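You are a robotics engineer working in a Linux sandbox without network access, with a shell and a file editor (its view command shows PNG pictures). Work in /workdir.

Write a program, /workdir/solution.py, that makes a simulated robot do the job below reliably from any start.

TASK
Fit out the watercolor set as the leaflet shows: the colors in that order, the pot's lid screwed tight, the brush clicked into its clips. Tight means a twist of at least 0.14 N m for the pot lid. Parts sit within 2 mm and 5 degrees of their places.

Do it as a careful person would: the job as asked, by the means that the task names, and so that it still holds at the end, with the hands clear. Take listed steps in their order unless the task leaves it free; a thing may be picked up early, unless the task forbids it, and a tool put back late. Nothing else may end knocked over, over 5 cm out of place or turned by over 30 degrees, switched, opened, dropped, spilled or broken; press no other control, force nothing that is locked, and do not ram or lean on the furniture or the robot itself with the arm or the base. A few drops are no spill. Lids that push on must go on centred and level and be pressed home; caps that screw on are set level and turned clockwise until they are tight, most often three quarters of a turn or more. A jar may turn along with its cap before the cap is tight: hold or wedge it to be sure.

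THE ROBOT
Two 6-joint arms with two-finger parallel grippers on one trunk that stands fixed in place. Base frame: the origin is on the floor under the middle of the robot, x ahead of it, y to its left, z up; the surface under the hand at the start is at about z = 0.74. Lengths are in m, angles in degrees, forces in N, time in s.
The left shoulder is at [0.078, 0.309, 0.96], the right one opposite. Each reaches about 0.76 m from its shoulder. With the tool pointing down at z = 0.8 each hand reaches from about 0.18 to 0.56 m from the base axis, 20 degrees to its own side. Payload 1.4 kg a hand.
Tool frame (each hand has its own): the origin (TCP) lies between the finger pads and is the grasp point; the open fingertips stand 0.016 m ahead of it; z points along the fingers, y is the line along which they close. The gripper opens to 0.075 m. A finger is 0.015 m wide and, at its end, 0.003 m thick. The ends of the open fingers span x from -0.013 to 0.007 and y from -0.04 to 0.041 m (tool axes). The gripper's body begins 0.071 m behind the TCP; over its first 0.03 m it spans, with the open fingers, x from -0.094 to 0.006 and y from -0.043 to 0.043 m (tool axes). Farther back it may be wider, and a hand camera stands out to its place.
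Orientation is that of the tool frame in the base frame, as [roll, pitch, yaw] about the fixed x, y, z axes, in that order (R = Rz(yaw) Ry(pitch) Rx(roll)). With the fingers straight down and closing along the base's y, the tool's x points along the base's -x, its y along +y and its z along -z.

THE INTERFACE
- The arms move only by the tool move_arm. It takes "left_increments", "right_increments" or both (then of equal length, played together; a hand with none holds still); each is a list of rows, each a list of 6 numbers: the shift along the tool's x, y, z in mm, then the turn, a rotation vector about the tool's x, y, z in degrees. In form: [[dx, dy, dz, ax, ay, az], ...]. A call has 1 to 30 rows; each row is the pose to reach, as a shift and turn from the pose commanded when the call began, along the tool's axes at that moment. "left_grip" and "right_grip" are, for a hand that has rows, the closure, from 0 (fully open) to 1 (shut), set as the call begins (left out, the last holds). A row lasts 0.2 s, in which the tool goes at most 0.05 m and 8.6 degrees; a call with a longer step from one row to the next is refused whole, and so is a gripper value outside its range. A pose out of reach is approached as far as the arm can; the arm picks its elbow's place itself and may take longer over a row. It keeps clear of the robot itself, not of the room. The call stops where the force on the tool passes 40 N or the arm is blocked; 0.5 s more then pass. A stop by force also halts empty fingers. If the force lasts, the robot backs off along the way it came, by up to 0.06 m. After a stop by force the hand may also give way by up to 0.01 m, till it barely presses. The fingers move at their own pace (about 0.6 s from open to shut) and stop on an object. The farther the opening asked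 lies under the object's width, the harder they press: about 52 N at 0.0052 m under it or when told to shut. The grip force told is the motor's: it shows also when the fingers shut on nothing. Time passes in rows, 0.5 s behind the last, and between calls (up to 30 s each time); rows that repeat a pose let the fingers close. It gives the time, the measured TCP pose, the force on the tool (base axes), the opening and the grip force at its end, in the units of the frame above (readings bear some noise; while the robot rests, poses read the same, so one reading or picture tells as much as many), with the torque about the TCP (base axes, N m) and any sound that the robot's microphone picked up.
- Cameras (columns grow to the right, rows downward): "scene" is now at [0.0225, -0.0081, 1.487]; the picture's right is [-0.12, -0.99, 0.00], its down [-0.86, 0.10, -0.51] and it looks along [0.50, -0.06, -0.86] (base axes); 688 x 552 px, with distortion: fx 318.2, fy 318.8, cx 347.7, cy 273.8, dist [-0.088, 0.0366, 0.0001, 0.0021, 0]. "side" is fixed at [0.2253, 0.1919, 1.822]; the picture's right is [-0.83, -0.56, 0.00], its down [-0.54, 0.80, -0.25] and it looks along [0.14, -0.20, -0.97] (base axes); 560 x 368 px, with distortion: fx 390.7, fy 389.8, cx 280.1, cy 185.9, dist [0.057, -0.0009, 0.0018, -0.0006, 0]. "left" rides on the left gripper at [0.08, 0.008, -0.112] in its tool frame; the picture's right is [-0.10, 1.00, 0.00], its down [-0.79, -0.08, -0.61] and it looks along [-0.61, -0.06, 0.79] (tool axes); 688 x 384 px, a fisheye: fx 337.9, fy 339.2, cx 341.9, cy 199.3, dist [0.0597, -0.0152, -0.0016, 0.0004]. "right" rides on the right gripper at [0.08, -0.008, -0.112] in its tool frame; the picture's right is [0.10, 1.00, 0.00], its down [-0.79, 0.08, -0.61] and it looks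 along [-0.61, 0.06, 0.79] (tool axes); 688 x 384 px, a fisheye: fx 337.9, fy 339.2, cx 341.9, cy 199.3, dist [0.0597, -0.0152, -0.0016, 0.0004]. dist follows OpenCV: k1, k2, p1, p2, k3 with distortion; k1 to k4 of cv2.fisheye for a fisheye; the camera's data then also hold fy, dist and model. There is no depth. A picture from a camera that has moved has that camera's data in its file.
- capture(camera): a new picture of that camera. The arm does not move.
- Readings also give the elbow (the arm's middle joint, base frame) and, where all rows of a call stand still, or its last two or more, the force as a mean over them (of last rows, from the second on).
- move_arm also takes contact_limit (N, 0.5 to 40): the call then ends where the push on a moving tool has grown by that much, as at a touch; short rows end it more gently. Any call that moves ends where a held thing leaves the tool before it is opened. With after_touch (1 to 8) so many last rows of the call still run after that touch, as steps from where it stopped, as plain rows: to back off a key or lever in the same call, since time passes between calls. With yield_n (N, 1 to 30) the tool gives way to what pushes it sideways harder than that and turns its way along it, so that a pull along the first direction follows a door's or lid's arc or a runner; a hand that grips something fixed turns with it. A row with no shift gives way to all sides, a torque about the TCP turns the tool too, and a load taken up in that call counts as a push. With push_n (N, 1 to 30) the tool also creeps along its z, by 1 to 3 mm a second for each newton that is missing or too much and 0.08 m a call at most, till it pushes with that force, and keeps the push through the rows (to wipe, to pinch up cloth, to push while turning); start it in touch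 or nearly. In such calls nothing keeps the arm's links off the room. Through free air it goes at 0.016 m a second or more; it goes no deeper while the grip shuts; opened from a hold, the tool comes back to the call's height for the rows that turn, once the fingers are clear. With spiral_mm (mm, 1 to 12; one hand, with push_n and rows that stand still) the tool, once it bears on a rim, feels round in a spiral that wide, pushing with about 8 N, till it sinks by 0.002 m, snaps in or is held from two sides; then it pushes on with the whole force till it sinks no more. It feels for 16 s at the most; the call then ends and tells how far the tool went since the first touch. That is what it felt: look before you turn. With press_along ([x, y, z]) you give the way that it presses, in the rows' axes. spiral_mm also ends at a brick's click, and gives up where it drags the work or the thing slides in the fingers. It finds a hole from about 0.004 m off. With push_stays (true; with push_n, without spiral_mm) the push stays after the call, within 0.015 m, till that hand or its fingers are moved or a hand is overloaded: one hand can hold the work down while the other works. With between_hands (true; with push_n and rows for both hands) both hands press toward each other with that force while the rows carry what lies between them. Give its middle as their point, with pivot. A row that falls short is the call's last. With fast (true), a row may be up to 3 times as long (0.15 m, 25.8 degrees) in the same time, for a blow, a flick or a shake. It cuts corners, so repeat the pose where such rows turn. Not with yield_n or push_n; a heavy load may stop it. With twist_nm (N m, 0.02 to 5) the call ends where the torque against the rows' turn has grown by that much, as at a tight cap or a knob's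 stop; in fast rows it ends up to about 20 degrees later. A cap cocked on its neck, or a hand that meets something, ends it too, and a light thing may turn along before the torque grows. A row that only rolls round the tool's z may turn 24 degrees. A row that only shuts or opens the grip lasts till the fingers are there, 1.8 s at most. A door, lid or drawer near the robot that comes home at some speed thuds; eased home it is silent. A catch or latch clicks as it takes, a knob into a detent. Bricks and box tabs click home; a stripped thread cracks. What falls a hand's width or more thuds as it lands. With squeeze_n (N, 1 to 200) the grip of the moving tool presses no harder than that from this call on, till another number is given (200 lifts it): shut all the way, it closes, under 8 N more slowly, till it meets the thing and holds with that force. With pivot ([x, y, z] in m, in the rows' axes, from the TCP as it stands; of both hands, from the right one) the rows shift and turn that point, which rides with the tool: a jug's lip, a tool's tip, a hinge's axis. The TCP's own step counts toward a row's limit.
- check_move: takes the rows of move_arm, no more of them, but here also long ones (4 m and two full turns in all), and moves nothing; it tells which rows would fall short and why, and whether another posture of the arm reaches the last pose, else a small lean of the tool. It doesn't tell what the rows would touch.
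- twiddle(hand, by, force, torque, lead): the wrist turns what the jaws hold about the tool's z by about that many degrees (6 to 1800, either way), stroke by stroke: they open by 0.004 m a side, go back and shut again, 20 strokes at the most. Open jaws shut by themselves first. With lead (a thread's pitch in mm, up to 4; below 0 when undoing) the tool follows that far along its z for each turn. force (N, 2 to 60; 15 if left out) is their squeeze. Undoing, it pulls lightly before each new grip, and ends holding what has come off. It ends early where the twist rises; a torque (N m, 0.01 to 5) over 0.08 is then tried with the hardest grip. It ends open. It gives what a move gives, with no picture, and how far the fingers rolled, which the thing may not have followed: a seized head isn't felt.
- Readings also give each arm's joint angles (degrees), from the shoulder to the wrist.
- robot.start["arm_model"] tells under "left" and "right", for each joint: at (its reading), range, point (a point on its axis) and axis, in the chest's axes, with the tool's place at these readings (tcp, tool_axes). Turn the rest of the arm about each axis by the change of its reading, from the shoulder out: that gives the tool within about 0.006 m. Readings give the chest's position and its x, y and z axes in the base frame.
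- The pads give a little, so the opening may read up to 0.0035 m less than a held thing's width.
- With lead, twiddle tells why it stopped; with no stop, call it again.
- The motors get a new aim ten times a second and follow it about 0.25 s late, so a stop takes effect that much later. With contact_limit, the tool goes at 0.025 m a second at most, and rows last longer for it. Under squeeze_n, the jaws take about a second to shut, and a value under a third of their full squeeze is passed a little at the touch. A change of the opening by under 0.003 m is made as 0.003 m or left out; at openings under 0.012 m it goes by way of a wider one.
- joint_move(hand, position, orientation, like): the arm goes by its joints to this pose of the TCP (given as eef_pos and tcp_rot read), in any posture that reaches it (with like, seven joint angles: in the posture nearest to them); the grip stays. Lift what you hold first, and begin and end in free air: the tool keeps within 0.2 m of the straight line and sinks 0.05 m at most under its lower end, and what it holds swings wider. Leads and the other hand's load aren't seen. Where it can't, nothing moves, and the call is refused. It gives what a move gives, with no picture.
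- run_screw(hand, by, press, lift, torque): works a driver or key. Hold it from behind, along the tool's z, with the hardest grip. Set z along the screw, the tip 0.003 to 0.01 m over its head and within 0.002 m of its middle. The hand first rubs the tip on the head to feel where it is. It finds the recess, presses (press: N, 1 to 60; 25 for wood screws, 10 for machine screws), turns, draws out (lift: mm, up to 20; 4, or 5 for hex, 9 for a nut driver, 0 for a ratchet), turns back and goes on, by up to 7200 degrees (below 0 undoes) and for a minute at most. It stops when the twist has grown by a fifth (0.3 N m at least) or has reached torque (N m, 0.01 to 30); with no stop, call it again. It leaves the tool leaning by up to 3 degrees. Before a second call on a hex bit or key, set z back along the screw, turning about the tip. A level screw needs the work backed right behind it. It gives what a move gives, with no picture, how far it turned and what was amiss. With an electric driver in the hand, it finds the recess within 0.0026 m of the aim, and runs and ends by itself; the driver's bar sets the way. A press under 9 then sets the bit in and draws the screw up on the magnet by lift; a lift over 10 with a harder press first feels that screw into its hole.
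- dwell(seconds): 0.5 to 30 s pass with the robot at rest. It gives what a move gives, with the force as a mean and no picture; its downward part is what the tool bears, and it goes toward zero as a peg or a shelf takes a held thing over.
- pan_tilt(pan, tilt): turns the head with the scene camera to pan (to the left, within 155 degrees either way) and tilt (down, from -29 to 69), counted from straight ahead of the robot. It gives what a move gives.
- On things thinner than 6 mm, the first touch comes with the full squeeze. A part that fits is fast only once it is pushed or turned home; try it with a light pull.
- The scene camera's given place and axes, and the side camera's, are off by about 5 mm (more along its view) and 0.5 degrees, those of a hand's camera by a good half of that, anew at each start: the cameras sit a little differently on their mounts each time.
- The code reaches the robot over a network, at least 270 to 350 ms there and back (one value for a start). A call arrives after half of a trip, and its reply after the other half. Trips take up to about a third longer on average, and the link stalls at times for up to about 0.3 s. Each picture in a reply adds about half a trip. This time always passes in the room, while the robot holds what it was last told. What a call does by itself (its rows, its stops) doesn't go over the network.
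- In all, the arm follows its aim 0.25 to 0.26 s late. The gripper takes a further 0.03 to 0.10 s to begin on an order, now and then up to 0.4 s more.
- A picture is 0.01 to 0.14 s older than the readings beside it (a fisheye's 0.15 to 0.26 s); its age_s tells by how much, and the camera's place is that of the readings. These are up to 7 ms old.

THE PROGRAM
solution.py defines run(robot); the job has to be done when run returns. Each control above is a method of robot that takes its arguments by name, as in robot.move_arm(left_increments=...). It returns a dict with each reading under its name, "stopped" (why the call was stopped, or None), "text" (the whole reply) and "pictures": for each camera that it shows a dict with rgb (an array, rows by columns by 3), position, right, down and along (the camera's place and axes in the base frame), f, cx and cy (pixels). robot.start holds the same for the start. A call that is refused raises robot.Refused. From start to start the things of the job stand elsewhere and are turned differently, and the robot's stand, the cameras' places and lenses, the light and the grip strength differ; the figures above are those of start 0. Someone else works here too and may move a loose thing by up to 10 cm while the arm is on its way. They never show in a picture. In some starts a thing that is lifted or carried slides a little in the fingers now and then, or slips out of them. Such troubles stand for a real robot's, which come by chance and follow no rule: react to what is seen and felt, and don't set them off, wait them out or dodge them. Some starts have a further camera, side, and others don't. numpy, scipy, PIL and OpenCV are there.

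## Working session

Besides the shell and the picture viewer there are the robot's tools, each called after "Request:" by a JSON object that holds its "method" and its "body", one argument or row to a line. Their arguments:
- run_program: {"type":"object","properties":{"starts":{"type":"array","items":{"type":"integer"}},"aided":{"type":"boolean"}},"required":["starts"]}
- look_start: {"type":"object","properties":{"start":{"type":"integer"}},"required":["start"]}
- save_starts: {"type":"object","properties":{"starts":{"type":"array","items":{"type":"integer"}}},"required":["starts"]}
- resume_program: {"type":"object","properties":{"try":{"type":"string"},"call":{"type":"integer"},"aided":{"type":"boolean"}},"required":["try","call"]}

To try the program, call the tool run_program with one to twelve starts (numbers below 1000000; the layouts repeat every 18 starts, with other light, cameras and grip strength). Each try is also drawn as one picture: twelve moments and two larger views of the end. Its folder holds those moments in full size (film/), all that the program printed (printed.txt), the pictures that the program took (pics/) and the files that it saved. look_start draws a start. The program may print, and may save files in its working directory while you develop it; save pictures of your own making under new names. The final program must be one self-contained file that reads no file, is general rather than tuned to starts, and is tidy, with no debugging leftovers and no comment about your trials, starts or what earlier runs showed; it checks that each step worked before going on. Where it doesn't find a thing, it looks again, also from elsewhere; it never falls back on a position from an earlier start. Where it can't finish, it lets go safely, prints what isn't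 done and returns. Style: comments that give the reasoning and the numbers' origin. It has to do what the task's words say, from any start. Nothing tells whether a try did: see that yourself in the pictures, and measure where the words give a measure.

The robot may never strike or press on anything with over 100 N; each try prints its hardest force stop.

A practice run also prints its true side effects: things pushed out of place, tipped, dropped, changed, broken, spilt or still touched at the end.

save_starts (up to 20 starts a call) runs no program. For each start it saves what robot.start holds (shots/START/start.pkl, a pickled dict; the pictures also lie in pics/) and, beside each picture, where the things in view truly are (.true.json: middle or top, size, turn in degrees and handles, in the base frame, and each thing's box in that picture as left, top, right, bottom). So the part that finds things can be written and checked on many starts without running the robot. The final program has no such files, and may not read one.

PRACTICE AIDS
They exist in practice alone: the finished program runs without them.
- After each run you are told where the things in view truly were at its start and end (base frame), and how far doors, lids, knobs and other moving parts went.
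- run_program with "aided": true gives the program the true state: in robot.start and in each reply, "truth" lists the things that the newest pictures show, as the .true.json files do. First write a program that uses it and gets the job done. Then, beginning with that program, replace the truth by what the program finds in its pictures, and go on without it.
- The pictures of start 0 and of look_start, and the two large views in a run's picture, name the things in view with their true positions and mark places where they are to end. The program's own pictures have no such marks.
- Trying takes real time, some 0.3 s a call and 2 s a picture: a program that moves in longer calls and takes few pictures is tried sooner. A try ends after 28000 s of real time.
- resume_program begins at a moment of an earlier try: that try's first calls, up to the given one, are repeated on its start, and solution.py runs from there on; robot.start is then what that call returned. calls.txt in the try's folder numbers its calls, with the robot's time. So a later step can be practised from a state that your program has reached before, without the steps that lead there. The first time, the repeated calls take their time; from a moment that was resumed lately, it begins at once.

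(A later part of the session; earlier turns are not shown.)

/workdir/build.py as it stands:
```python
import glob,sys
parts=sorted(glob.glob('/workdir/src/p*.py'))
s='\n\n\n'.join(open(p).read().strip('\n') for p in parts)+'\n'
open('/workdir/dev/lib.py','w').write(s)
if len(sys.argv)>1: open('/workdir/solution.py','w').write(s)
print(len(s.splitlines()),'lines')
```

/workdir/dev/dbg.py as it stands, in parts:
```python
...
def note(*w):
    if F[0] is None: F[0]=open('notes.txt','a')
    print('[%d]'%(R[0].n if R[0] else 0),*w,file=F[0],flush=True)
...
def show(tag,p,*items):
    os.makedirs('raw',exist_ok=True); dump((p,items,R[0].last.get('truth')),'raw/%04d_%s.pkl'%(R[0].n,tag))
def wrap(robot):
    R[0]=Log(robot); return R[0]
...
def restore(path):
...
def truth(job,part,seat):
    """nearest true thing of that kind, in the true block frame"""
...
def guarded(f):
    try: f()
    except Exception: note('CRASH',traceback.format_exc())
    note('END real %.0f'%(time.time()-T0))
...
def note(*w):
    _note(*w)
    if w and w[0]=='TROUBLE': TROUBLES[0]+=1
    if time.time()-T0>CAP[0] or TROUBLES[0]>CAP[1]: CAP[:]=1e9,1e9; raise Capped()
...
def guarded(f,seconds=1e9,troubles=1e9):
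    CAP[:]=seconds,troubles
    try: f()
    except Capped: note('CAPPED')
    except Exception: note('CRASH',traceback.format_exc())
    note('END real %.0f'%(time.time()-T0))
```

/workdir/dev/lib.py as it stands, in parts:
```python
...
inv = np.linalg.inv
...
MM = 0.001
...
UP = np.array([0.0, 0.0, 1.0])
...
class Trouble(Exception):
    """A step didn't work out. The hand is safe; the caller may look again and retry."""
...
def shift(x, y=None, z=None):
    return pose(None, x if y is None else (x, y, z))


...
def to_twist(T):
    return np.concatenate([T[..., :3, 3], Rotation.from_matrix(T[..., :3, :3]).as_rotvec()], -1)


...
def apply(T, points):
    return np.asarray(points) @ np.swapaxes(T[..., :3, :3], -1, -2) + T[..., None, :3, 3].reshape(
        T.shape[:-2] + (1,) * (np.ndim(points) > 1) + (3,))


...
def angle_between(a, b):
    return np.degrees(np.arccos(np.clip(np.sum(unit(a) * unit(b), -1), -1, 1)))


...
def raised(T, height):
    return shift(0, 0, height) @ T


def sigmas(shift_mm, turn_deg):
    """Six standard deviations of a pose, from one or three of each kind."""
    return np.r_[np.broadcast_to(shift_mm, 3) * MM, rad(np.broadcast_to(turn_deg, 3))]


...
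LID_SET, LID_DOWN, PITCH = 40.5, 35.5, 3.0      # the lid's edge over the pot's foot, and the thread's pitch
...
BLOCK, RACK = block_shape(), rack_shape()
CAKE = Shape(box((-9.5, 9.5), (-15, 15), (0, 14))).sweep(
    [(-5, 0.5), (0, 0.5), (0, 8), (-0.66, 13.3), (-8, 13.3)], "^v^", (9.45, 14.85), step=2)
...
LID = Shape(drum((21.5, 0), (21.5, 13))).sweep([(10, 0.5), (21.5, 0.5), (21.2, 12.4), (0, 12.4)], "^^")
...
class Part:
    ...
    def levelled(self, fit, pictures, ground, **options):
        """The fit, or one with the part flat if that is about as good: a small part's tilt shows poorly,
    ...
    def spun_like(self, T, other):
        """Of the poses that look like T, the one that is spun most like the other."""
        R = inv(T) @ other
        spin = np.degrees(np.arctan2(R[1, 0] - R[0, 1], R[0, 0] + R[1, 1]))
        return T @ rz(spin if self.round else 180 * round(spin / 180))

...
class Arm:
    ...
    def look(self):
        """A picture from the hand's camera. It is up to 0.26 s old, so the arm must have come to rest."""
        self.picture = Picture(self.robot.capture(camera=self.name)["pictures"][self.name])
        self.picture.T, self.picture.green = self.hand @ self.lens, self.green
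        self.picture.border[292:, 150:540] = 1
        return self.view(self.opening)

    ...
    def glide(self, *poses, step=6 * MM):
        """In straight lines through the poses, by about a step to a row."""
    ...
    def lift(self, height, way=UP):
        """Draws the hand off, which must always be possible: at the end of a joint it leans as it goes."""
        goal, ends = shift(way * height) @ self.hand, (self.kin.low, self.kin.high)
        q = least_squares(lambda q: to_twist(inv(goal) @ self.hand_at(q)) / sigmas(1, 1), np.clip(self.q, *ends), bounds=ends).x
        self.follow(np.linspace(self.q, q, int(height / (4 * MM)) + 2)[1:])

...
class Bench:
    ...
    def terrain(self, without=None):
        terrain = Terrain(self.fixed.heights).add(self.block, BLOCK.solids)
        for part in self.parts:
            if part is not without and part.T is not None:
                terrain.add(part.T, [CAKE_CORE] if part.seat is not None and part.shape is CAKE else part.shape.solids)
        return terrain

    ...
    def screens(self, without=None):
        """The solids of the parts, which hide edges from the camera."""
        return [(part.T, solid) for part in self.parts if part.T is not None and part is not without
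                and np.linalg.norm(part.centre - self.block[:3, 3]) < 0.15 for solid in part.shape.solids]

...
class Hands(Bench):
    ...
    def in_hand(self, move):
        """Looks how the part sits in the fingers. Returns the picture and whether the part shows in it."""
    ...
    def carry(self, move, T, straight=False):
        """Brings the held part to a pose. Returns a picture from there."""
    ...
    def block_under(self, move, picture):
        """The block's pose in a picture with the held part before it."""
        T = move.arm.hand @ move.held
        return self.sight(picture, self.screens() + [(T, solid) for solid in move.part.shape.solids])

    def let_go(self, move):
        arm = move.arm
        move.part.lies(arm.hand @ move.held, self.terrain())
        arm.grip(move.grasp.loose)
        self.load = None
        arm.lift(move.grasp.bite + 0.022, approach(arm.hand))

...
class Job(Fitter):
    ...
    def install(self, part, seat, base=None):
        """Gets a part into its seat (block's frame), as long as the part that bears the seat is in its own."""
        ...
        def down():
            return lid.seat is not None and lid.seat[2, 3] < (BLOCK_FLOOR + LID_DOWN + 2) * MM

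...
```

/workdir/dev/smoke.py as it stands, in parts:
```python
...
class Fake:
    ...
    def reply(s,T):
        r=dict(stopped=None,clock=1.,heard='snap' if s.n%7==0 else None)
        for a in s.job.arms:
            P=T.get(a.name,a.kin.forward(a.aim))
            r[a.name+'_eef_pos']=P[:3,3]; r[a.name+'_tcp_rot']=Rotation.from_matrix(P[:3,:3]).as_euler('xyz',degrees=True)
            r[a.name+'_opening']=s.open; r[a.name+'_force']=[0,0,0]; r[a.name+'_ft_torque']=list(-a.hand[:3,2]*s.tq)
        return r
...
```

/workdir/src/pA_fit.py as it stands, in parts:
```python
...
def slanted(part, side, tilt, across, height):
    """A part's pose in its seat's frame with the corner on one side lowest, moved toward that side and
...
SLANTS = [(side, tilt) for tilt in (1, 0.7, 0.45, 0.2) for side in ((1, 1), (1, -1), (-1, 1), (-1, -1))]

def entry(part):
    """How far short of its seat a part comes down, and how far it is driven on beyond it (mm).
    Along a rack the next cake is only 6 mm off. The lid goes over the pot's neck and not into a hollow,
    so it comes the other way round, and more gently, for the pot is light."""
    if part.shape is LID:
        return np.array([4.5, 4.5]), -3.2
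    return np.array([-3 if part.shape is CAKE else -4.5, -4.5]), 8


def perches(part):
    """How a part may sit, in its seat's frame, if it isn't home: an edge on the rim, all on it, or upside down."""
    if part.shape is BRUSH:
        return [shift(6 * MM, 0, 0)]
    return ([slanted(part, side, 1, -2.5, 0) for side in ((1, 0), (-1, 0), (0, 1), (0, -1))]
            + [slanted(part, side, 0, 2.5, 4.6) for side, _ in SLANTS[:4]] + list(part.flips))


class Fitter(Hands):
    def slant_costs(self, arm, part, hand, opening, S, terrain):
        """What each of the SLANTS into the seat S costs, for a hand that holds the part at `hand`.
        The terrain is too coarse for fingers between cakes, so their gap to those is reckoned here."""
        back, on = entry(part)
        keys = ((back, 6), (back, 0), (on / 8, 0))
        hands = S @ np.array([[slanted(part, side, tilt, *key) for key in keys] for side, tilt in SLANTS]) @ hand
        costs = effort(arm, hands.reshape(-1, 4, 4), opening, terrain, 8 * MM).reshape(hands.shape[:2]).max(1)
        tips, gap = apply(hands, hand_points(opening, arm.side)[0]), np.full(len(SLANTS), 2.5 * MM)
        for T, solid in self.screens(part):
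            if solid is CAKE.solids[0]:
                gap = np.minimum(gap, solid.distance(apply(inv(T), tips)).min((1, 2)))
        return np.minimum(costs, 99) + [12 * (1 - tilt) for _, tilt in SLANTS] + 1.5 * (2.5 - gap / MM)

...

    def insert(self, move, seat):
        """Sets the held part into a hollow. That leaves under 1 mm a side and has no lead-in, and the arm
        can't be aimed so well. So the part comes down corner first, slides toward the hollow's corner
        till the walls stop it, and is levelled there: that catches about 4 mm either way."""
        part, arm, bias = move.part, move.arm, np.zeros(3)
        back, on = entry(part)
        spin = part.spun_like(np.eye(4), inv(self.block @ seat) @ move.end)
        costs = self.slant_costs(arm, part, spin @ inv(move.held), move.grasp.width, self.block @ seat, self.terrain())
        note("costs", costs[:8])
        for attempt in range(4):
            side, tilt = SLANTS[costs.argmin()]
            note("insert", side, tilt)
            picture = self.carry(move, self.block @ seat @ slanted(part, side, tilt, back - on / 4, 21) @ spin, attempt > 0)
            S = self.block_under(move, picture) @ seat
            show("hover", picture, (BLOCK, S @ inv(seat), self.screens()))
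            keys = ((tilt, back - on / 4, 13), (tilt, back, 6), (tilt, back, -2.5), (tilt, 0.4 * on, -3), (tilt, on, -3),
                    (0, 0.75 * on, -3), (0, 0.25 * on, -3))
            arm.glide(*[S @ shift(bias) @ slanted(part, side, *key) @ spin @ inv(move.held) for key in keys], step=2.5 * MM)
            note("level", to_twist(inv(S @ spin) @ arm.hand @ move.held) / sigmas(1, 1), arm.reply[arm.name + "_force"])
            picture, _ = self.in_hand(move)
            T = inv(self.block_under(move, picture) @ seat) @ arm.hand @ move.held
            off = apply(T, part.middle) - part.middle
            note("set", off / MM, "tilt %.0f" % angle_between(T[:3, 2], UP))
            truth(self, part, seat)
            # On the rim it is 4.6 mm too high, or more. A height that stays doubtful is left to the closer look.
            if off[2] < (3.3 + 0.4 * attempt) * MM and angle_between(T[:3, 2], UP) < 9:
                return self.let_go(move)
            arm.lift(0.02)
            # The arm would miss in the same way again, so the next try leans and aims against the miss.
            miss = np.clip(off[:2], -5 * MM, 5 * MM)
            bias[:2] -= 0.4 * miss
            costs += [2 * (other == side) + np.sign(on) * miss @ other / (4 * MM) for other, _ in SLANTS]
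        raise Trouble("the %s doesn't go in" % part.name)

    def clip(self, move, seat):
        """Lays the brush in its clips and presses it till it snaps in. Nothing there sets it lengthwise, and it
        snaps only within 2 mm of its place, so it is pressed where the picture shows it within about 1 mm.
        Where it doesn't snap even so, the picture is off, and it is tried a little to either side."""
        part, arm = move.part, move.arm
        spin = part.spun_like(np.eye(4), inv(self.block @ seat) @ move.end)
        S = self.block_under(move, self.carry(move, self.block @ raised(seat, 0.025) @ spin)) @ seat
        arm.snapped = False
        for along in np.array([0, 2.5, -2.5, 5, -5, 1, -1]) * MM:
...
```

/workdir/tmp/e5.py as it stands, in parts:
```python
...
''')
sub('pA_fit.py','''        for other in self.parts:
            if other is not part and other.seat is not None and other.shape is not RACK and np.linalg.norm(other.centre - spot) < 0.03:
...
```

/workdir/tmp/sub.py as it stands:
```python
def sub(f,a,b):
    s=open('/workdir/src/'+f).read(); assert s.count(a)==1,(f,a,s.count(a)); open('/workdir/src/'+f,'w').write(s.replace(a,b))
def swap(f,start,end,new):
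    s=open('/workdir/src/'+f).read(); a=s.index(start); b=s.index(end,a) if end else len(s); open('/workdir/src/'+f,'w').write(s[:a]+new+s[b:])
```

```bash
cd /workdir; python - <<'EOF'
import sys; sys.path.insert(0,'tmp')
from sub import *
swap('pA_fit.py','def entry(part):','def perches','''def entry(part, tilt):
    """The way into a seat, as arguments for slanted. The seats leave under 1 mm a side and have no lead-in,
    and the arm can't be aimed so well. These ways catch about 4 mm either way."""
    if part.shape is LID:
        # The pot is so light that any rubbing on its rim drags it along. So the lid, tilted by 17 degrees,
        # stays 1.5 mm over the rim, hooks the neck with its low edge till the neck nests in it, and is levelled.
        tilt, low = 2.6 * tilt, 7 - 6.5 * tilt
        return (tilt, 6, 21), (tilt, 6, 12), (tilt, 6, low), (tilt, -3.5, low), (0, -3, 0), (0, -1, -2)
    # A part comes down into a hollow corner first, slides on till the walls stop it, and is levelled there.
    # Along a rack the next cake is only 6 mm off.
    back = np.array([-3 if part.shape is CAKE else -4.5, -4.5])
    return ((tilt, back - 2, 21), (tilt, back - 2, 13), (tilt, back, 6), (tilt, back, -2.5), (tilt, 3.2, -3), (tilt, 8, -3),
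            (0, 6, -3), (0, 2, -3))


''')
sub('pA_fit.py','''        back, on = entry(part)
        keys = ((back, 6), (back, 0), (on / 8, 0))
        hands = S @ np.array([[slanted(part, side, tilt, *key) for key in keys] for side, tilt in SLANTS]) @ hand
''','''        steep, back, _ = entry(part, 1)[2]
        keys = ((back, 6), (back, 0), (1, 0))
        hands = S @ np.array([[slanted(part, side, steep * tilt, *key) for key in keys] for side, tilt in SLANTS]) @ hand
''')
swap('pA_fit.py','    def insert(self','    def clip','''    def insert(self, move, seat):
        """Sets the held part into its seat, and lets go once the picture shows it down."""
        part, arm, bias = move.part, move.arm, np.zeros(3)
        spin = part.spun_like(np.eye(4), inv(self.block @ seat) @ move.end)
        costs = self.slant_costs(arm, part, spin @ inv(move.held), move.grasp.width, self.block @ seat, self.terrain())
        note("costs", costs[:8])
        # A part on the rim of a hollow is 4.6 mm too high, the lid on the pot's rim 6 mm.
        rim, push = (6 * MM, -1) if part.shape is LID else (4.6 * MM, 1)
        for attempt in range(4):
            side, tilt = SLANTS[costs.argmin()]
            note("insert", side, tilt)
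            hover, *way = [slanted(part, side, *key) @ spin for key in entry(part, tilt)]
            picture = self.carry(move, self.block @ seat @ hover, attempt > 0)
            S = self.block_under(move, picture) @ seat
            show("hover", picture, (BLOCK, S @ inv(seat), self.screens()))
            arm.glide(*[S @ shift(bias) @ T @ inv(move.held) for T in way], step=2.5 * MM)
            note("level", to_twist(inv(S @ spin) @ arm.hand @ move.held) / sigmas(1, 1), arm.reply[arm.name + "_force"])
            picture, _ = self.in_hand(move)
            T = inv(self.block_under(move, picture) @ seat) @ arm.hand @ move.held
            off = apply(T, part.middle) - part.middle
            note("set", off / MM, "tilt %.0f" % angle_between(T[:3, 2], UP))
            truth(self, part, seat)
            # A height that stays doubtful is left to the closer look.
            if off[2] < (0.72 + 0.08 * attempt) * rim and angle_between(T[:3, 2], UP) < 9:
                return self.let_go(move)
            arm.lift(0.02)
            # The arm would miss in the same way again, so the next try leans and aims against the miss.
            miss = np.clip(off[:2], -5 * MM, 5 * MM)
            bias[:2] -= 0.4 * miss
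            costs += [2 * (other == side) + push * miss @ other / (4 * MM) for other, _ in SLANTS]
        raise Trouble("the %s doesn't go in" % part.name)

''')
EOF
python build.py; cat > solution.py <<'EOF'
import sys,glob; sys.path.insert(0,'/workdir/dev')
from dbg import *
CK={63:151,60:103,57:122,70:144,73:0}
def run(robot):
    def go():
        s=int(os.getcwd().split('start')[-1]); wrap(robot); job=restore('/workdir/runs/028_start%d/ck_%04d.pkl'%(s,CK[s]))
        job.install(job.lid,raised(job.pot.seat,LID_SET*MM),job.pot)
    guarded(go,2000,14)
EOF
grep "MARK lid" runs/028_start73/notes.txt | head -1
```

```text
2625 lines
[199] MARK lid real 776 clock 472.5
```

Request:
{"method": "resume_program", "body": {
  "try": "028_start60",
  "call": 103,
  "aided": true
}}

```text
start 60: the program ran to its end; ended at 292 s after 23 calls; force stops 0; side effects: none; picture: runs/032_start60/film.png
truly, at the start (base frame, m): paint set block middle [0.516, -0.053, 0.755], turned -6.0 degrees; pan rack middle [0.493, 0.198, 0.754], turned -91.0 degrees; pan rack middle [0.561, 0.318, 0.753], turned 15.0 degrees; watercolor cake middle [0.418, 0.15, 0.755], turned 24.0 degrees; watercolor cake middle [0.574, 0.122, 0.755], turned 141.0 degrees; watercolor cake middle [0.419, 0.225, 0.755], turned -88.0 degrees; watercolor cake middle [0.594, 0.194, 0.753], turned -150.0 degrees; watercolor cake middle [0.314, -0.023, 0.747], turned 165.0 degrees; watercolor cake middle [0.621, 0.069, 0.747], turned -91.0 degrees; watercolor cake middle [0.465, 0.317, 0.751], turned -93.0 degrees; watercolor cake middle [0.482, 0.067, 0.749], turned -97.0 degrees; water pot middle [0.271, -0.151, 0.763], turned 152.0 degrees; mixing dish middle [0.466, -0.31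, 0.757], turned -83.0 degrees; pot lid middle [0.64, -0.256, 0.746], turned -126.0 degrees; travel brush middle [0.353, -0.288, 0.761], turned -88.0 degrees; brush and pot board middle [0.429, -0.296, 0.751], turned -88.0 degrees
truly, at the end (base frame, m): paint set block middle [0.516, -0.053, 0.755], turned -7.0 degrees; pan rack middle [0.493, 0.198, 0.754], turned -91.0 degrees; pan rack middle [0.561, 0.318, 0.753], turned 15.0 degrees; watercolor cake middle [0.418, 0.15, 0.755], turned 24.0 degrees; watercolor cake middle [0.574, 0.122, 0.755], turned 141.0 degrees; watercolor cake middle [0.419, 0.225, 0.755], turned -88.0 degrees; watercolor cake middle [0.594, 0.194, 0.753], turned -150.0 degrees; watercolor cake middle [0.314, -0.023, 0.747], turned 165.0 degrees; watercolor cake middle [0.621, 0.069, 0.747], turned -91.0 degrees; watercolor cake middle [0.465, 0.317, 0.751], turned -93.0 degrees; watercolor cake middle [0.482, 0.067, 0.749], turned -97.0 degrees; water pot middle [0.587, -0.016, 0.776], turned 78.0 degrees; mixing dish middle [0.466, -0.31, 0.757], turned -83.0 degrees; pot lid middle [0.587, -0.016, 0.799], turned -115.0 degrees; travel brush middle [0.353, -0.288, 0.761], turned -88.0 degrees; leaflet middle [0.807, 0.009, 0.873], turned -94.0 degrees
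```

Request:
{"method": "resume_program", "body": {
  "try": "028_start57",
  "call": 122,
  "aided": true
}}

```text
start 57: the program ran to its end; ended at 352 s after 22 calls; force stops 0; side effects: none; picture: runs/033_start57/film.png
truly, at the start (base frame, m): paint set block middle [0.461, -0.051, 0.755], turned 102.0 degrees; pan rack middle [0.468, 0.209, 0.754], turned 93.0 degrees; pan rack middle [0.587, 0.284, 0.753], turned 167.0 degrees; watercolor cake middle [0.409, 0.179, 0.755], turned -92.0 degrees; watercolor cake middle [0.645, 0.104, 0.747], turned 122.0 degrees; watercolor cake middle [0.411, 0.262, 0.755], turned 163.0 degrees; watercolor cake middle [0.264, 0.158, 0.747], turned -133.0 degrees; watercolor cake middle [0.314, 0.042, 0.747], turned -175.0 degrees; watercolor cake middle [0.312, -0.031, 0.747], turned 90.0 degrees; watercolor cake middle [0.418, 0.334, 0.747], turned 135.0 degrees; watercolor cake middle [0.32, -0.14, 0.747], turned -140.0 degrees; water pot middle [0.619, -0.183, 0.763], turned -123.0 degrees; mixing dish middle [0.435, -0.326, 0.757], turned 178.0 degrees; pot lid middle [0.298, -0.393, 0.746], turned -165.0 degrees; travel brush middle [0.375, -0.285, 0.761], turned -90.0 degrees; pan board middle [0.442, 0.206, 0.744], turned -89.0 degrees
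truly, at the end (base frame, m): paint set block middle [0.461, -0.051, 0.755], turned 102.0 degrees; pan rack middle [0.468, 0.209, 0.754], turned 93.0 degrees; pan rack middle [0.587, 0.284, 0.753], turned 167.0 degrees; watercolor cake middle [0.409, 0.179, 0.755], turned -92.0 degrees; watercolor cake middle [0.645, 0.104, 0.747], turned 122.0 degrees; watercolor cake middle [0.411, 0.262, 0.755], turned 163.0 degrees; watercolor cake middle [0.264, 0.158, 0.747], turned -133.0 degrees; watercolor cake middle [0.314, 0.042, 0.747], turned -175.0 degrees; watercolor cake middle [0.312, -0.031, 0.747], turned 90.0 degrees; watercolor cake middle [0.418, 0.334, 0.747], turned 135.0 degrees; watercolor cake middle [0.32, -0.14, 0.747], turned -140.0 degrees; water pot middle [0.405, 0.005, 0.776], turned -18.0 degrees; mixing dish middle [0.435, -0.326, 0.757], turned 178.0 degrees; pot lid middle [0.405, 0.005, 0.799], turned 63.0 degrees; travel brush middle [0.375, -0.285, 0.761], turned -90.0 degrees; pan board middle [0.442, 0.206, 0.744], turned -89.0 degrees
```

Request:
{"method": "resume_program", "body": {
  "try": "028_start70",
  "call": 144,
  "aided": true
}}

```text
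start 70: the program ran to its end; ended at 403 s after 21 calls; force stops 0; side effects: none; picture: runs/034_start70/film.png
truly, at the start (base frame, m): paint set block middle [0.5, -0.163, 0.755], turned -88.0 degrees; pan rack middle [0.489, 0.099, 0.754], turned -88.0 degrees; pan rack middle [0.644, 0.022, 0.746], turned 85.0 degrees; watercolor cake middle [0.416, 0.07, 0.755], turned -91.0 degrees; watercolor cake middle [0.347, 0.001, 0.755], turned 50.0 degrees; watercolor cake middle [0.436, 0.123, 0.755], turned 157.0 degrees; watercolor cake middle [0.292, -0.18, 0.747], turned 173.0 degrees; watercolor cake middle [0.331, -0.053, 0.747], turned 79.0 degrees; watercolor cake middle [0.558, 0.205, 0.755], turned 112.0 degrees; watercolor cake middle [0.474, 0.205, 0.755], turned 125.0 degrees; watercolor cake middle [0.446, 0.262, 0.747], turned -168.0 degrees; water pot middle [0.618, -0.339, 0.758], turned 97.0 degrees; mixing dish middle [0.478, -0.443, 0.757], turned 55.0 degrees; pot lid middle [0.283, -0.393, 0.746], turned -40.0 degrees; travel brush middle [0.382, -0.398, 0.761], turned -91.0 degrees; brush and pot board middle [0.458, -0.408, 0.751], turned -91.0 degrees
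truly, at the end (base frame, m): paint set block middle [0.5, -0.163, 0.755], turned -88.0 degrees; pan rack middle [0.489, 0.099, 0.754], turned -88.0 degrees; pan rack middle [0.644, 0.022, 0.746], turned 85.0 degrees; watercolor cake middle [0.416, 0.07, 0.755], turned -91.0 degrees; watercolor cake middle [0.347, 0.001, 0.755], turned 50.0 degrees; watercolor cake middle [0.436, 0.123, 0.755], turned 157.0 degrees; watercolor cake middle [0.292, -0.18, 0.747], turned 173.0 degrees; watercolor cake middle [0.331, -0.053, 0.747], turned 79.0 degrees; watercolor cake middle [0.558, 0.205, 0.755], turned 112.0 degrees; watercolor cake middle [0.474, 0.205, 0.755], turned 125.0 degrees; watercolor cake middle [0.446, 0.262, 0.747], turned -168.0 degrees; water pot middle [0.548, -0.227, 0.776], turned 134.0 degrees; mixing dish middle [0.478, -0.443, 0.757], turned 55.0 degrees; pot lid middle [0.548, -0.227, 0.799], turned -37.0 degrees; travel brush middle [0.382, -0.398, 0.761], turned -91.0 degrees; brush and pot board middle [0.458, -0.408, 0.751], turned -91.0 degrees
```

```bash
cd /workdir; grep -h "insert\|costs\|TRUE\|CRASH\|Error\|TROUBLE\|JUDGE\|\] set \|END" runs/03[234]_start*/notes.txt | cut -c1-150
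```

```text
[114] costs [ 99.   99.    2.8   4.7 102.6 102.6   6.    7.5]
[114] insert (-1, 1) 1
[119] set [ 0.5 -0.   2. ] tilt 1
[119] TRUE lid [0.6 1.2 2.5] tilt 1 yaw 71.0 [0.795, 0.809]
[126] JUDGE lid seated 0.69/0.79 wrong 1 0.47 free 0.68/0.78 [-0.1 -0.6 -0.3 -0.1 -0.2 -0. ] [-0.3 -0.6 -0.2  0.1 -0.1 -2. ]
[126] TRUE lid [-0.4  1.1 -0.5] tilt 0 yaw 72.0 [0.793, 0.806]
[126] END real 282
[131] costs [  0.6  99.    1.1  99.    3.9 102.6   4.1 102.6]
[131] insert (1, 1) 1
[137] set [ 0.7 -0.4  0.6] tilt 0
[137] TRUE lid [1.4 0.4 0.4] tilt 1 yaw -38.0 [0.793, 0.807]
[144] JUDGE lid seated 0.80/0.81 wrong 3 0.41 free 0.80/0.81 [-0.3 -0.5 -0.9 -0.4 -0.5  0. ] [-0.6 -0.2 -0.5 -0.1 -0.2  2. ]
[144] TRUE lid [ 0.2 -0.4 -0.6] tilt 0 yaw -39.0 [0.793, 0.806]
[144] END real 333
[153] costs [ 99.    1.4  99.    1.2 102.6   4.4 102.6   4.4]
[153] insert (-1, -1) 1
[158] set [-1.5  3.   3.9] tilt 1
[158] TRUE lid [-2.6  2.7  6.4] tilt 1 yaw 49.0 [0.799, 0.812]
[165] JUDGE lid seated 0.72/0.80 wrong 1 0.51 free 0.73/0.82 [-0.3  1.2 -0.6  0.5 -0.1 -0. ] [-0.3  1.1 -0.6  0.  -0.   2. ]
[165] TRUE lid [-0.7  1.7 -0.6] tilt 0 yaw 51.0 [0.793, 0.806]
[165] END real 374
```

```bash
cd /workdir; python dev/smoke.py runs/023_start0/ck_0493.pkl | tail -1; cp dev/driver_full.py solution.py; cat solution.py
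```

```text
[] 15.810088157653809
import sys; sys.path.insert(0,'/workdir/dev')
from dbg import *
def run(robot):
    def go():
        job=Job(wrap(robot)); job.explore(); job.fit_out(); job.review(); job.finish(); note('UNDONE',job.undone())
    guarded(go,3600,14)
```

Request:
{"method": "run_program", "body": {
  "starts": [91,92,96,102,103,99,100,106,97,94,101,105],
  "aided": true
}}

```text
start 91: the program ran to its end; ended at 1707 s after 663 calls; force stops 0; side effects: none; picture: runs/035_start91/film.png
truly, at the start (base frame, m): paint set block middle [0.576, -0.112, 0.755], turned -93.0 degrees; pan rack middle [0.582, 0.155, 0.754], turned -92.0 degrees; pan rack middle [0.733, -0.022, 0.746], turned 118.0 degrees; watercolor cake middle [0.507, 0.132, 0.755], turned -95.0 degrees; watercolor cake middle [0.399, 0.006, 0.747], turned 107.0 degrees; watercolor cake middle [0.509, 0.184, 0.755], turned -89.0 degrees; watercolor cake middle [0.366, -0.245, 0.747], turned 49.0 degrees; watercolor cake middle [0.723, -0.166, 0.747], turned 89.0 degrees; watercolor cake middle [0.531, 0.083, 0.755], turned 83.0 degrees; watercolor cake middle [0.524, 0.24, 0.755], turned -27.0 degrees; watercolor cake middle [0.401, -0.079, 0.747], turned -43.0 degrees; water pot middle [0.428, -0.192, 0.763], turned 63.0 degrees; mixing dish middle [0.538, -0.394, 0.757], turned 83.0 degrees; pot lid middle [0.628, -0.482, 0.746], turned 47.0 degrees; travel brush middle [0.475, -0.335, 0.761], turned -90.0 degrees; brush and pot board middle [0.55, -0.345, 0.751], turned -90.0 degrees
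truly, at the end (base frame, m): paint set block middle [0.575, -0.111, 0.755], turned -92.0 degrees; pan rack middle [0.621, -0.075, 0.759], turned -92.0 degrees; pan rack middle [0.713, -0.091, 0.746], turned 134.0 degrees; watercolor cake middle [0.623, -0.038, 0.768], turned -92.0 degrees; watercolor cake middle [0.622, -0.062, 0.768], turned 87.0 degrees; watercolor cake middle [0.62, -0.087, 0.768], turned 88.0 degrees; watercolor cake middle [0.619, -0.113, 0.768], turned 87.0 degrees; watercolor cake middle [0.723, -0.166, 0.747], turned 89.0 degrees; watercolor cake middle [0.531, 0.083, 0.755], turned 83.0 degrees; watercolor cake middle [0.524, 0.24, 0.755], turned -27.0 degrees; watercolor cake middle [0.401, -0.079, 0.747], turned -43.0 degrees; water pot middle [0.617, -0.179, 0.776], turned -29.0 degrees; mixing dish middle [0.552, -0.176, 0.762], turned 118.0 degrees; pot lid middle [0.617, -0.179, 0.795], turned -95.0 degrees; travel brush middle [0.512, -0.099, 0.769], turned -92.0 degrees; brush and pot board middle [0.549, -0.345, 0.751], turned -90.0 degrees

start 92: the simulator could not run this start; take another

start 96: the simulator could not run this start; take another

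start 102: the simulator could not run this start; take another

start 103: the simulator could not run this start; take another

start 99: the program ran to its end; ended at 1878 s after 755 calls; force stops 0; side effects: none; picture: runs/035_start99/film.png
truly, at the start (base frame, m): paint set block middle [0.555, -0.007, 0.755], turned -175.0 degrees; pan rack middle [0.544, 0.268, 0.754], turned -90.0 degrees; pan rack middle [0.339, 0.215, 0.751], turned 81.0 degrees; watercolor cake middle [0.466, 0.227, 0.755], turned -93.0 degrees; watercolor cake middle [0.378, 0.03, 0.747], turned -16.0 degrees; watercolor cake middle [0.458, 0.301, 0.755], turned -114.0 degrees; watercolor cake middle [0.583, 0.354, 0.755], turned 40.0 degrees; watercolor cake middle [0.328, 0.0, 0.747], turned -32.0 degrees; watercolor cake middle [0.683, 0.122, 0.747], turned 105.0 degrees; watercolor cake middle [0.474, 0.356, 0.755], turned 35.0 degrees; watercolor cake middle [0.681, 0.197, 0.747], turned 167.0 degrees; water pot middle [0.599, -0.43, 0.758], turned -178.0 degrees; mixing dish middle [0.49, -0.298, 0.757], turned -101.0 degrees; pot lid middle [0.344, -0.134, 0.746], turned -159.0 degrees; travel brush middle [0.451, -0.23, 0.761], turned -103.0 degrees; pan board middle [0.5, 0.253, 0.744], turned -90.0 degrees
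truly, at the end (base frame, m): paint set block middle [0.552, -0.008, 0.755], turned -174.0 degrees; pan rack middle [0.595, -0.048, 0.759], turned -174.0 degrees; pan rack middle [0.589, 0.012, 0.759], turned 6.0 degrees; watercolor cake middle [0.632, -0.043, 0.768], turned -174.0 degrees; watercolor cake middle [0.607, -0.046, 0.768], turned 6.0 degrees; watercolor cake middle [0.583, -0.048, 0.768], turned -174.0 degrees; watercolor cake middle [0.558, -0.051, 0.768], turned 5.0 degrees; watercolor cake middle [0.626, 0.016, 0.768], turned 6.0 degrees; watercolor cake middle [0.602, 0.013, 0.768], turned 6.0 degrees; watercolor cake middle [0.577, 0.01, 0.768], turned 6.0 degrees; watercolor cake middle [0.552, 0.008, 0.768], turned -175.0 degrees; water pot middle [0.491, -0.057, 0.776], turned 137.0 degrees; mixing dish middle [0.484, 0.006, 0.762], turned -62.0 degrees; pot lid middle [0.491, -0.057, 0.795], turned -39.0 degrees; travel brush middle [0.556, 0.057, 0.769], turned -174.0 degrees; yellow t-shirt middle [0.522, -0.523, 0.762], its own corners (two of the hem, then the upper outer ends) [[0.471, -0.53, 0.745], [0.49, -0.521, 0.742], [0.56, -0.58, 0.741], [0.438, -0.445, 0.741]], the middle of its top edge [0.57, -0.479, 0.742], 22% lying open

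start 100: the program ran to its end; ended at 1404 s after 565 calls; force stops 0; side effects: none; picture: runs/035_start100/film.png
truly, at the start (base frame, m): paint set block middle [0.554, -0.008, 0.755], turned -97.0 degrees; pan rack middle [0.547, 0.291, 0.754], turned -91.0 degrees; pan rack middle [0.63, 0.34, 0.754], turned -59.0 degrees; watercolor cake middle [0.498, 0.219, 0.755], turned 8.0 degrees; watercolor cake middle [0.564, 0.199, 0.755], turned -86.0 degrees; watercolor cake middle [0.466, 0.279, 0.755], turned -87.0 degrees; watercolor cake middle [0.374, 0.079, 0.747], turned 80.0 degrees; watercolor cake middle [0.416, 0.136, 0.752], turned 179.0 degrees; watercolor cake middle [0.336, 0.356, 0.747], turned -2.0 degrees; watercolor cake middle [0.496, 0.351, 0.755], turned 47.0 degrees; watercolor cake middle [0.368, -0.035, 0.747], turned 150.0 degrees; water pot middle [0.312, -0.112, 0.763], turned -131.0 degrees; mixing dish middle [0.494, -0.303, 0.757], turned 152.0 degrees; pot lid middle [0.327, -0.249, 0.746], turned -162.0 degrees; travel brush middle [0.439, -0.251, 0.761], turned -89.0 degrees; brush and pot board middle [0.514, -0.26, 0.751], turned -89.0 degrees
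truly, at the end (base frame, m): paint set block middle [0.554, -0.007, 0.755], turned -96.0 degrees; pan rack middle [0.542, 0.032, 0.759], turned 84.0 degrees; pan rack middle [0.602, 0.026, 0.759], turned -97.0 degrees; watercolor cake middle [0.607, 0.063, 0.768], turned 83.0 degrees; watercolor cake middle [0.604, 0.038, 0.768], turned -97.0 degrees; watercolor cake middle [0.601, 0.013, 0.768], turned -97.0 degrees; watercolor cake middle [0.599, -0.011, 0.768], turned 83.0 degrees; watercolor cake middle [0.547, 0.07, 0.768], turned -96.0 degrees; watercolor cake middle [0.543, 0.045, 0.768], turned 84.0 degrees; watercolor cake middle [0.541, 0.02, 0.768], turned -96.0 degrees; watercolor cake middle [0.538, -0.005, 0.768], turned -97.0 degrees; water pot middle [0.591, -0.078, 0.776], turned 140.0 degrees; mixing dish middle [0.528, -0.071, 0.762], turned -49.0 degrees; pot lid middle [0.591, -0.078, 0.795], turned 88.0 degrees; travel brush middle [0.492, 0.01, 0.769], turned -96.0 degrees; yellow t-shirt middle [0.522, -0.523, 0.762], its own corners (two of the hem, then the upper outer ends) [[0.471, -0.53, 0.745], [0.49, -0.521, 0.742], [0.56, -0.58, 0.741], [0.438, -0.445, 0.741]], the middle of its top edge [0.57, -0.479, 0.742], 22% lying open

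start 106: the simulator could not run this start; take another

start 97: the program ran to its end; ended at 1636 s after 683 calls; force stops 0; side effects: none; picture: runs/035_start97/film.png
truly, at the start (base frame, m): paint set block middle [0.536, -0.106, 0.755], turned -96.0 degrees; pan rack middle [0.548, 0.157, 0.754], turned -91.0 degrees; pan rack middle [0.678, 0.101, 0.751], turned -169.0 degrees; watercolor cake middle [0.494, 0.131, 0.755], turned 48.0 degrees; watercolor cake middle [0.329, 0.221, 0.747], turned -115.0 degrees; watercolor cake middle [0.475, 0.184, 0.755], turned -88.0 degrees; watercolor cake middle [0.343, -0.087, 0.747], turned 177.0 degrees; watercolor cake middle [0.35, 0.077, 0.749], turned 167.0 degrees; watercolor cake middle [0.536, 0.052, 0.755], turned 164.0 degrees; watercolor cake middle [0.476, 0.254, 0.755], turned 0.0 degrees; watercolor cake middle [0.621, 0.251, 0.755], turned -82.0 degrees; water pot middle [0.389, -0.202, 0.763], turned -97.0 degrees; mixing dish middle [0.461, -0.314, 0.757], turned -96.0 degrees; pot lid middle [0.567, -0.389, 0.754], turned 23.0 degrees; travel brush middle [0.415, -0.343, 0.761], turned -97.0 degrees; brush and pot board middle [0.488, -0.363, 0.751], turned -97.0 degrees
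truly, at the end (base frame, m): paint set block middle [0.535, -0.107, 0.755], turned -96.0 degrees; pan rack middle [0.523, -0.067, 0.759], turned -96.0 degrees; pan rack middle [0.583, -0.074, 0.759], turned -96.0 degrees; watercolor cake middle [0.586, -0.036, 0.768], turned 84.0 degrees; watercolor cake middle [0.584, -0.061, 0.768], turned -97.0 degrees; watercolor cake middle [0.581, -0.086, 0.768], turned 84.0 degrees; watercolor cake middle [0.578, -0.111, 0.768], turned 84.0 degrees; watercolor cake middle [0.527, -0.03, 0.768], turned 84.0 degrees; watercolor cake middle [0.525, -0.054, 0.768], turned -96.0 degrees; watercolor cake middle [0.522, -0.079, 0.768], turned 84.0 degrees; watercolor cake middle [0.519, -0.104, 0.768], turned -97.0 degrees; water pot middle [0.571, -0.177, 0.776], turned 23.0 degrees; mixing dish middle [0.508, -0.169, 0.762], turned -7.0 degrees; pot lid middle [0.571, -0.177, 0.795], turned 171.0 degrees; travel brush middle [0.473, -0.09, 0.769], turned -96.0 degrees; brush and pot board middle [0.487, -0.363, 0.751], turned -97.0 degrees

start 94: the simulator could not run this start; take another

start 101: the simulator could not run this start; take another

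start 105: the simulator could not run this start; take another
```

```bash
cd /workdir; df -h . /tmp | cat; free -g; du -sh runs; ls -la runs | grep 035; for d in runs/035_start*; do echo $d $(ls $d | wc -l) $(tail -1 $d/notes.txt 2>/dev/null| cut -c1-100); done
```

```text
Filesystem      Size  Used Avail Use% Mounted on
/dev/vda        252G   14G   68G  17% /
/dev/vda        252G   14G   68G  17% /
               total        used        free      shared  buff/cache   available
Mem:               3           0           2           0           0           3
Swap:              0           0           0
13G	runs
drwxr-xr-x   5 agent agent 4096 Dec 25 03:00 035_start100
drwxr-xr-x   5 agent agent 4096 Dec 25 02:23 035_start101
drwxr-xr-x   5 agent agent 4096 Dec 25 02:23 035_start102
drwxr-xr-x   5 agent agent 4096 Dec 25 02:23 035_start103
drwxr-xr-x   5 agent agent 4096 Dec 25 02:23 035_start105
drwxr-xr-x   5 agent agent 4096 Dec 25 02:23 035_start106
drwxr-xr-x   5 agent agent 4096 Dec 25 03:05 035_start91
drwxr-xr-x   5 agent agent 4096 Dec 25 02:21 035_start92
drwxr-xr-x   5 agent agent 4096 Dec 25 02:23 035_start94
drwxr-xr-x   5 agent agent 4096 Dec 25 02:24 035_start96
drwxr-xr-x   5 agent agent 4096 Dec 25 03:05 035_start97
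drwxr-xr-x   5 agent agent 4096 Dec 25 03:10 035_start99
runs/035_start100 27 [565] END real 2319
runs/035_start101 7 [85] locate yellow cake 0.7935596522165383 [310.4 221.4 756.4]
runs/035_start102 7 [80] locate blue cake 0.7892308907768991 [370. -24.1 747. ]
runs/035_start103 7 [79] locate yellow cake 0.8015749250161707 [523.2 235.9 755.3]
runs/035_start105 8 [84] inspect rack merit 0.75 0.73 [ 1. -0. -0.3 -0. 0. -0.1] foot 740.2
runs/035_start106 7 [77] locate red cake 0.7078307509897424 [434.5 126.8 755. ]
runs/035_start91 23 [663] END real 2608
runs/035_start92 6 [82] block 0.75 [531.4 -95. 740. ] -90.06652249651088
runs/035_start94 7 [82] locate brown cake 0.8140351607039114 [578.3 17.6 747. ]
runs/035_start96 7 [80] block 0.69 [523.7 -55.8 740. ] -6.202395061772516
runs/035_start97 27 [683] END real 2655
runs/035_start99 27 [755] END real 3004
```

```bash
cd /workdir; cat src/p8_bench.py
```

```text
# ----------------------------------------------------------------------------
# The bench: what is known about the scene, and looking at it
# ----------------------------------------------------------------------------

class Bench:
    def __init__(self, robot):
        self.robot = robot
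        self.arms = [Arm(robot, name) for name in SIDE]
        self.busy = None            # the arm that is out over the table
        self.load = None            # the Transfer whose part it holds
        self.helper = None          # the other arm, while it is out too
        self.block = None
        self.block_lost = False
        self.fixed = Terrain()
        self.top = None             # the cells of the table's top
        self.parts = []
        self.chance = np.random.default_rng(0)      # so that a second look differs from the first

    def terrain(self, without=None):
        terrain = Terrain(self.fixed.heights).add(self.block, BLOCK.solids)
        for part in self.parts:
            if part is not without and part.T is not None:
                terrain.add(part.T, [CAKE_CORE] if part.seat is not None and part.shape is CAKE else part.shape.solids)
        return terrain

    def unexplored(self):
        """The terrain where the loose things may be anywhere."""
        return Terrain(np.maximum(self.fixed.heights, TABLE + TALLEST))

    def screens(self, without=None):
        """The solids of the parts, which hide edges from the camera."""
        return [(part.T, solid) for part in self.parts if part.T is not None and part is not without
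                and np.linalg.norm(part.centre - self.block[:3, 3]) < 0.15 for solid in part.shape.solids]

    # -- getting about

    @staticmethod
    def rest_pose(arm):
        return hand_pose((0.22, 0.5 * arm.side, 0.97), 50 * arm.side)

    def travel(self, arm, goal, terrain, **options):
        """Brings an arm and its load to a pose, once the other arm is out of its way."""
        if self.busy is not arm:
            self.park()
        self.busy = arm
        load = None if self.load is None else apply(self.load.held, footprint(self.load.part))
        arm.swing(route(arm, goal, terrain, load), **options)

    def reaches(self, arm, viewpoint, terrain):
        """Goes to one of several viewpoints, if there is a way to it."""
        try:
            self.travel(arm, viewpoint, terrain, opening=0.075)
        except Trouble:
            if arm.astray:
                raise
            return False
        return True

    def park(self):
        arm = self.busy
        if arm is not None:
            # A load might slip out, so it stays low over the table.
            goal = self.rest_pose(arm) if self.load is None else hand_pose((0.42, 0.33 * arm.side, 0.86), 0)
            self.travel(arm, goal, self.unexplored() if self.top is None else self.terrain())
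            arm.restart(arm.q)
            self.busy = None

    @staticmethod
    def airy(arm, poses, terrain, opening=0.075, margin=15 * MM):
        """Those of the poses that the arm can take with room to spare, and their joint angles."""
        poses = poses[arm.kin.room(arm.joints_for(poses)) > margin / (3 * MM)]
        points = np.vstack(hand_points(opening, arm.side))
        poses = poses[(terrain.clearance(poses, points, 1.6 * margin) > margin) & (clear_of_robot(poses, points) > 0.02)]
        return poses, arm.joints_for(poses)

    # -- looking

    def viewpoints(self, arm, target, terrain, distances=(0.21, 0.25, 0.29, 0.33)):
        """Poses from which the target shows clear of the fingers, and their joint angles."""
        yaw, pitch, distance = grid(np.arange(-180, 180, 15), (-15, 0, 10, 20, 30, 40), distances).T
        poses = hand_pose((0, 0, 0), yaw, pitch)
        cameras = poses @ arm.lens
        sight = cameras[:, :3, :3] @ unit(np.array([0, -0.25, 1]))
        poses[:, :3, 3] = target - distance[:, None] * sight - cameras[:, :3, 3]
        return self.airy(arm, poses, terrain)

    def beside(self, arm, hand, part, opening, terrain):
        """A pose near the hand's and turned like it, from which the part shows at about 28 degrees to
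        how it does from there. The two views tell its depth, and the arm's errors are alike in both."""
        steps = np.arange(-0.1, 0.101, 0.02)
        poses, _ = self.airy(arm, shifts(grid(steps, steps, (0.005, 0.025, 0.05))) @ hand, terrain, opening, 9 * MM)
        if not len(poses):
            return raised(hand, 0.01)
        view, corners = arm.view(opening), apply(part.T, part.corners)
        worth = np.array([view.worth(corners, T @ arm.lens).mean() for T in poses])
        # A long part's edges tell its depth only if the second view lies to its side.
        length = part.T[:3, np.ptp(part.corners, axis=0).argmax()] * (part.radius > 0.05)
        sights = (np.r_[hand[None], poses] @ arm.lens)[:, :3, 3] - part.centre
        sights -= np.outer(sights @ length, length)
        parallax = angle_between(sights[1:], sights[0])
        return poses[np.argmax(worth * np.minimum(parallax, 28) - 30 * np.linalg.norm((poses - hand)[:, :3, 3], axis=1))]

    def survey(self, arm, spots, count, earlier=()):
        """Pictures that together best show what the earlier ones leave unseen of the spots."""
        terrain, view = self.unexplored(), arm.view(0.075)
        x, y, z, yaw, pitch = grid(np.arange(0.22, 0.7, 0.045), np.arange(-0.15, 0.5, 0.05) * arm.side, (0.86, 0.92),
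                                   np.arange(-150, 151, 30), (-20, 0, 20, 35)).T
        poses = shifts(np.c_[x, y, z]) @ hand_pose((0, 0, 0), yaw, pitch)
        poses, q = self.airy(arm, poses[self.chance.random(len(poses)) < 0.5], terrain)
        worth = np.array([view.worth(spots, T @ arm.lens) for T in poses])
        seen, chosen, pictures = sum(picture.worth(spots) for picture in earlier), [], []
        for _ in range(count):
            chosen.append(np.exp(-seen - worth).sum(1).argmin())
            seen = seen + worth[chosen[-1]]
            worth[np.linalg.norm(poses[:, :3, 3] - poses[chosen[-1], :3, 3], axis=1) < 0.05] = 0
        while chosen:
            nearest = min(chosen, key=lambda i: np.abs(q[i] - arm.q).max())
            chosen.remove(nearest)
            if self.reaches(arm, poses[nearest], terrain):
                pictures.append(arm.look())
                show("survey", pictures[-1])
        return pictures

    def table_spots(self):
        spots = grid(np.arange(0.17, 0.76, 0.03), np.arange(-0.51, 0.52, 0.03), [TABLE])
        off = self.fixed if self.top is None else Terrain(np.where(self.top, TABLE, 1))
        return spots[off.under(spots, 0) < TABLE + 0.01]

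    def survey_side(self, arm, earlier):
        spots = self.table_spots()
        return self.survey(arm, spots[spots[:, 1] * arm.side > -0.04], 7, earlier)

    def sight(self, picture, screens):
        """The block's pose as a hand's picture shows it. The arms' errors come to some 3 mm and a degree,
        so a block that shows three times as far off has been moved."""
        fits = []
        shape = BLOCK.bearing([(part.seat, part.shape) for part in self.parts
                               if part.T is not None and part.seat is not None and part.shape in (RACK, CAKE)])
        for radii in ((10, 7, 5, 3, 2, 2), (4, 3, 2, 2), None):
            fits.append(block_in_view(picture, self.block, 4, screens, shape) if radii is None else
                        Fit(shape, self.block, [picture], loosely(self.block, 4, 0.6), radii, screens, STEADY))
            # Where the load hides most of the block, a shadow may pass for an edge; so nearness counts too.
            fits[-1].merit = fits[-1].support - (np.linalg.norm((fits[-1].T - self.block)[:3, 3]) / 0.02) ** 2
            if fits[-1].merit > 0.7:
                break
        fit = max(fits, key=lambda f: f.merit)
        off = to_twist(inv(self.block) @ fit.T) / sigmas(1, 1)
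        note("sight %.2f/%d" % (fit.support, fit.seen), off)
        if fit.support < 0.45 or np.linalg.norm(off[:3]) > 10 or np.linalg.norm(off[3:]) > 3.5:
            show("noblock", picture, (BLOCK, fit.T, screens))
            self.block_lost = True
            raise Trouble("the block doesn't show where it was")
        return fit.T

    # -- finding

    def find_block(self):
        """Looks for the block with the head's camera. Returns the picture that shows it."""
        self.park()
        for pan, tilt in ((0, 58), (-15, 50), (15, 50), (0, 66)):
            self.robot.pan_tilt(pan=pan, tilt=tilt)
            scene = Picture(self.robot.capture(camera="scene")["pictures"]["scene"])
            fit = block_in_scene(scene)
            if fit is not None:
                break
        else:
            raise Trouble("the block is nowhere to be seen")
        T = shift(fit.T[0, 3], fit.T[1, 3], TABLE) @ rz(heading(fit.T[:3, 0]))
        note("block %.2f" % fit.support, T[:3, 3] / MM, heading(T[:3, 0]))
        show("scene", scene, (BLOCK, T))
        # The arms are calibrated against the first estimate, so that stands unless the block was moved.
        if self.block is None or np.abs(apply(T - self.block, BLOCK.solids[0].corners)).max() > 3.5 * MM:
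            self.block = T
            for part in self.parts:
                if part.seat is not None:
                    part.T = T @ part.seat
        self.block_lost = False
        return scene

    def calibrate(self, arm):
        """Looks at the block from postures as unlike as can be, to learn where the hand truly is.
        Returns the pictures, or none if they don't agree."""
        terrain = self.unexplored()
        tried, sightings, pictures, arm.errors = [], [], [], Arm.USUAL
        for _ in range(8):
            poses, q = self.viewpoints(arm, self.block[:3, 3], terrain)
            if tried:
                i = np.linalg.norm((q[:, None] - tried) * (2, 2, 2, 2, 2, 1), axis=-1).min(1).argmax()
            else:
                i = np.abs(q - np.median(q, 0)).sum(1).argmin()
            tried.append(q[i])
            if not self.reaches(arm, poses[i], terrain):
                continue
            first, picture = arm.picture is None, arm.look()
            if first:
                arm.lens = lens_from_fingers(arm.lens, [(picture, arm.opening)])
            fit = block_in_view(picture, self.block, 4 if sightings else 8)
            if fit.support > 0.55 and fit.seen > 100:
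                seen = inv(picture.T) @ fit.T
                sightings.append((arm.q, arm.way, self.block @ inv(seen), adjoint(seen) @ fit.spread @ adjoint(seen).T))
                left_over = arm.calibrate(sightings)
                picture.T = sightings[-1][2]
                pictures.append(picture)
        note("calibrated", arm.name, len(sightings), left_over if sightings else "")
        return pictures if len(sightings) >= 5 and np.sort(left_over)[-2] < 2.5 else []

    def explore(self):
        """Calibrates each arm and looks over its side of the table. Then finds the boards and the parts."""
        for arm in self.arms:
            arm.restart(arm.joints_for(self.rest_pose(arm)))
        self.fixed = furnishings(self.find_block())
        pictures = []
        for arm in self.arms:
            for _ in range(4):
                block, own = self.block, self.calibrate(arm)
                own += self.survey_side(arm, pictures + own) if own else []
                self.find_block()
                if own and self.block is block:
                    break
            else:
                raise Trouble("the %s hand's camera doesn't show the block" % arm.name)
            arm.green[:] = table_green(own)
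            pictures += own
        self.map_table(pictures)
        keep("pictures", pictures, self)
        locate(self.parts, pictures, self.terrain(), self.top)
        for part in self.parts:
            if part.shape is BRUSH and part.T is not None and part.centre[2] > self.fixed.under(part.centre, 0) + 9 * MM:
                self.fixed.add(part.flat(part.T), RESTS)

    def map_table(self, pictures):
        """Notes the table's free top, the boards on it and the shirts' edges, which the head's picture missed."""
        plan = plan_view(pictures, TABLE + 8 * MM)
        _, patches = cv2.connectedComponents(opened((plan[..., 0] > 0.2) & (plan[..., 1] > 0.65), 6 * MM))
        shirts = np.isin(patches, patches[self.fixed.heights > TABLE + 0.01]) & (patches > 0)
        self.fixed = Terrain(np.maximum(self.fixed.heights, Terrain(TABLE + np.float32(0.03) * shirts).grown_by(4 * MM)))
        self.top = table_top(plan) & (self.fixed.grown_by(12 * MM) < TABLE + 0.01)
        off_block = Terrain().add(self.block, BLOCK.solids).grown_by(8 * MM) < TABLE + MM
        for T, solids in boards_in(plan, self.top & off_block):
            self.fixed.add(T, solids)

    def find(self, part):
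        """Looks for a lost part: round where it was last, then all over the table."""
        if part.last_seen is not None:
            spots = self.table_spots()
            spots = spots[np.linalg.norm((spots - part.last_seen)[:, :2], axis=1) < 0.13]
            arm = min(self.arms, key=lambda arm: np.linalg.norm(part.last_seen - arm.kin.foot) - 0.1 * (arm is self.busy))
            locate(self.parts, self.survey(arm, spots, 4), self.terrain(), self.top)
        if part.T is None:
            pictures = []
            for arm in sorted(self.arms, key=lambda arm: arm is not self.busy):
                pictures += self.survey_side(arm, pictures)
            for other in self.parts:
                other.T = None if other.seat is None else other.T
            locate(self.parts, pictures, self.terrain(), self.top)
        if part.T is None:
            part.last_seen = None
            raise Trouble("the %s is nowhere to be seen" % part.name)
```

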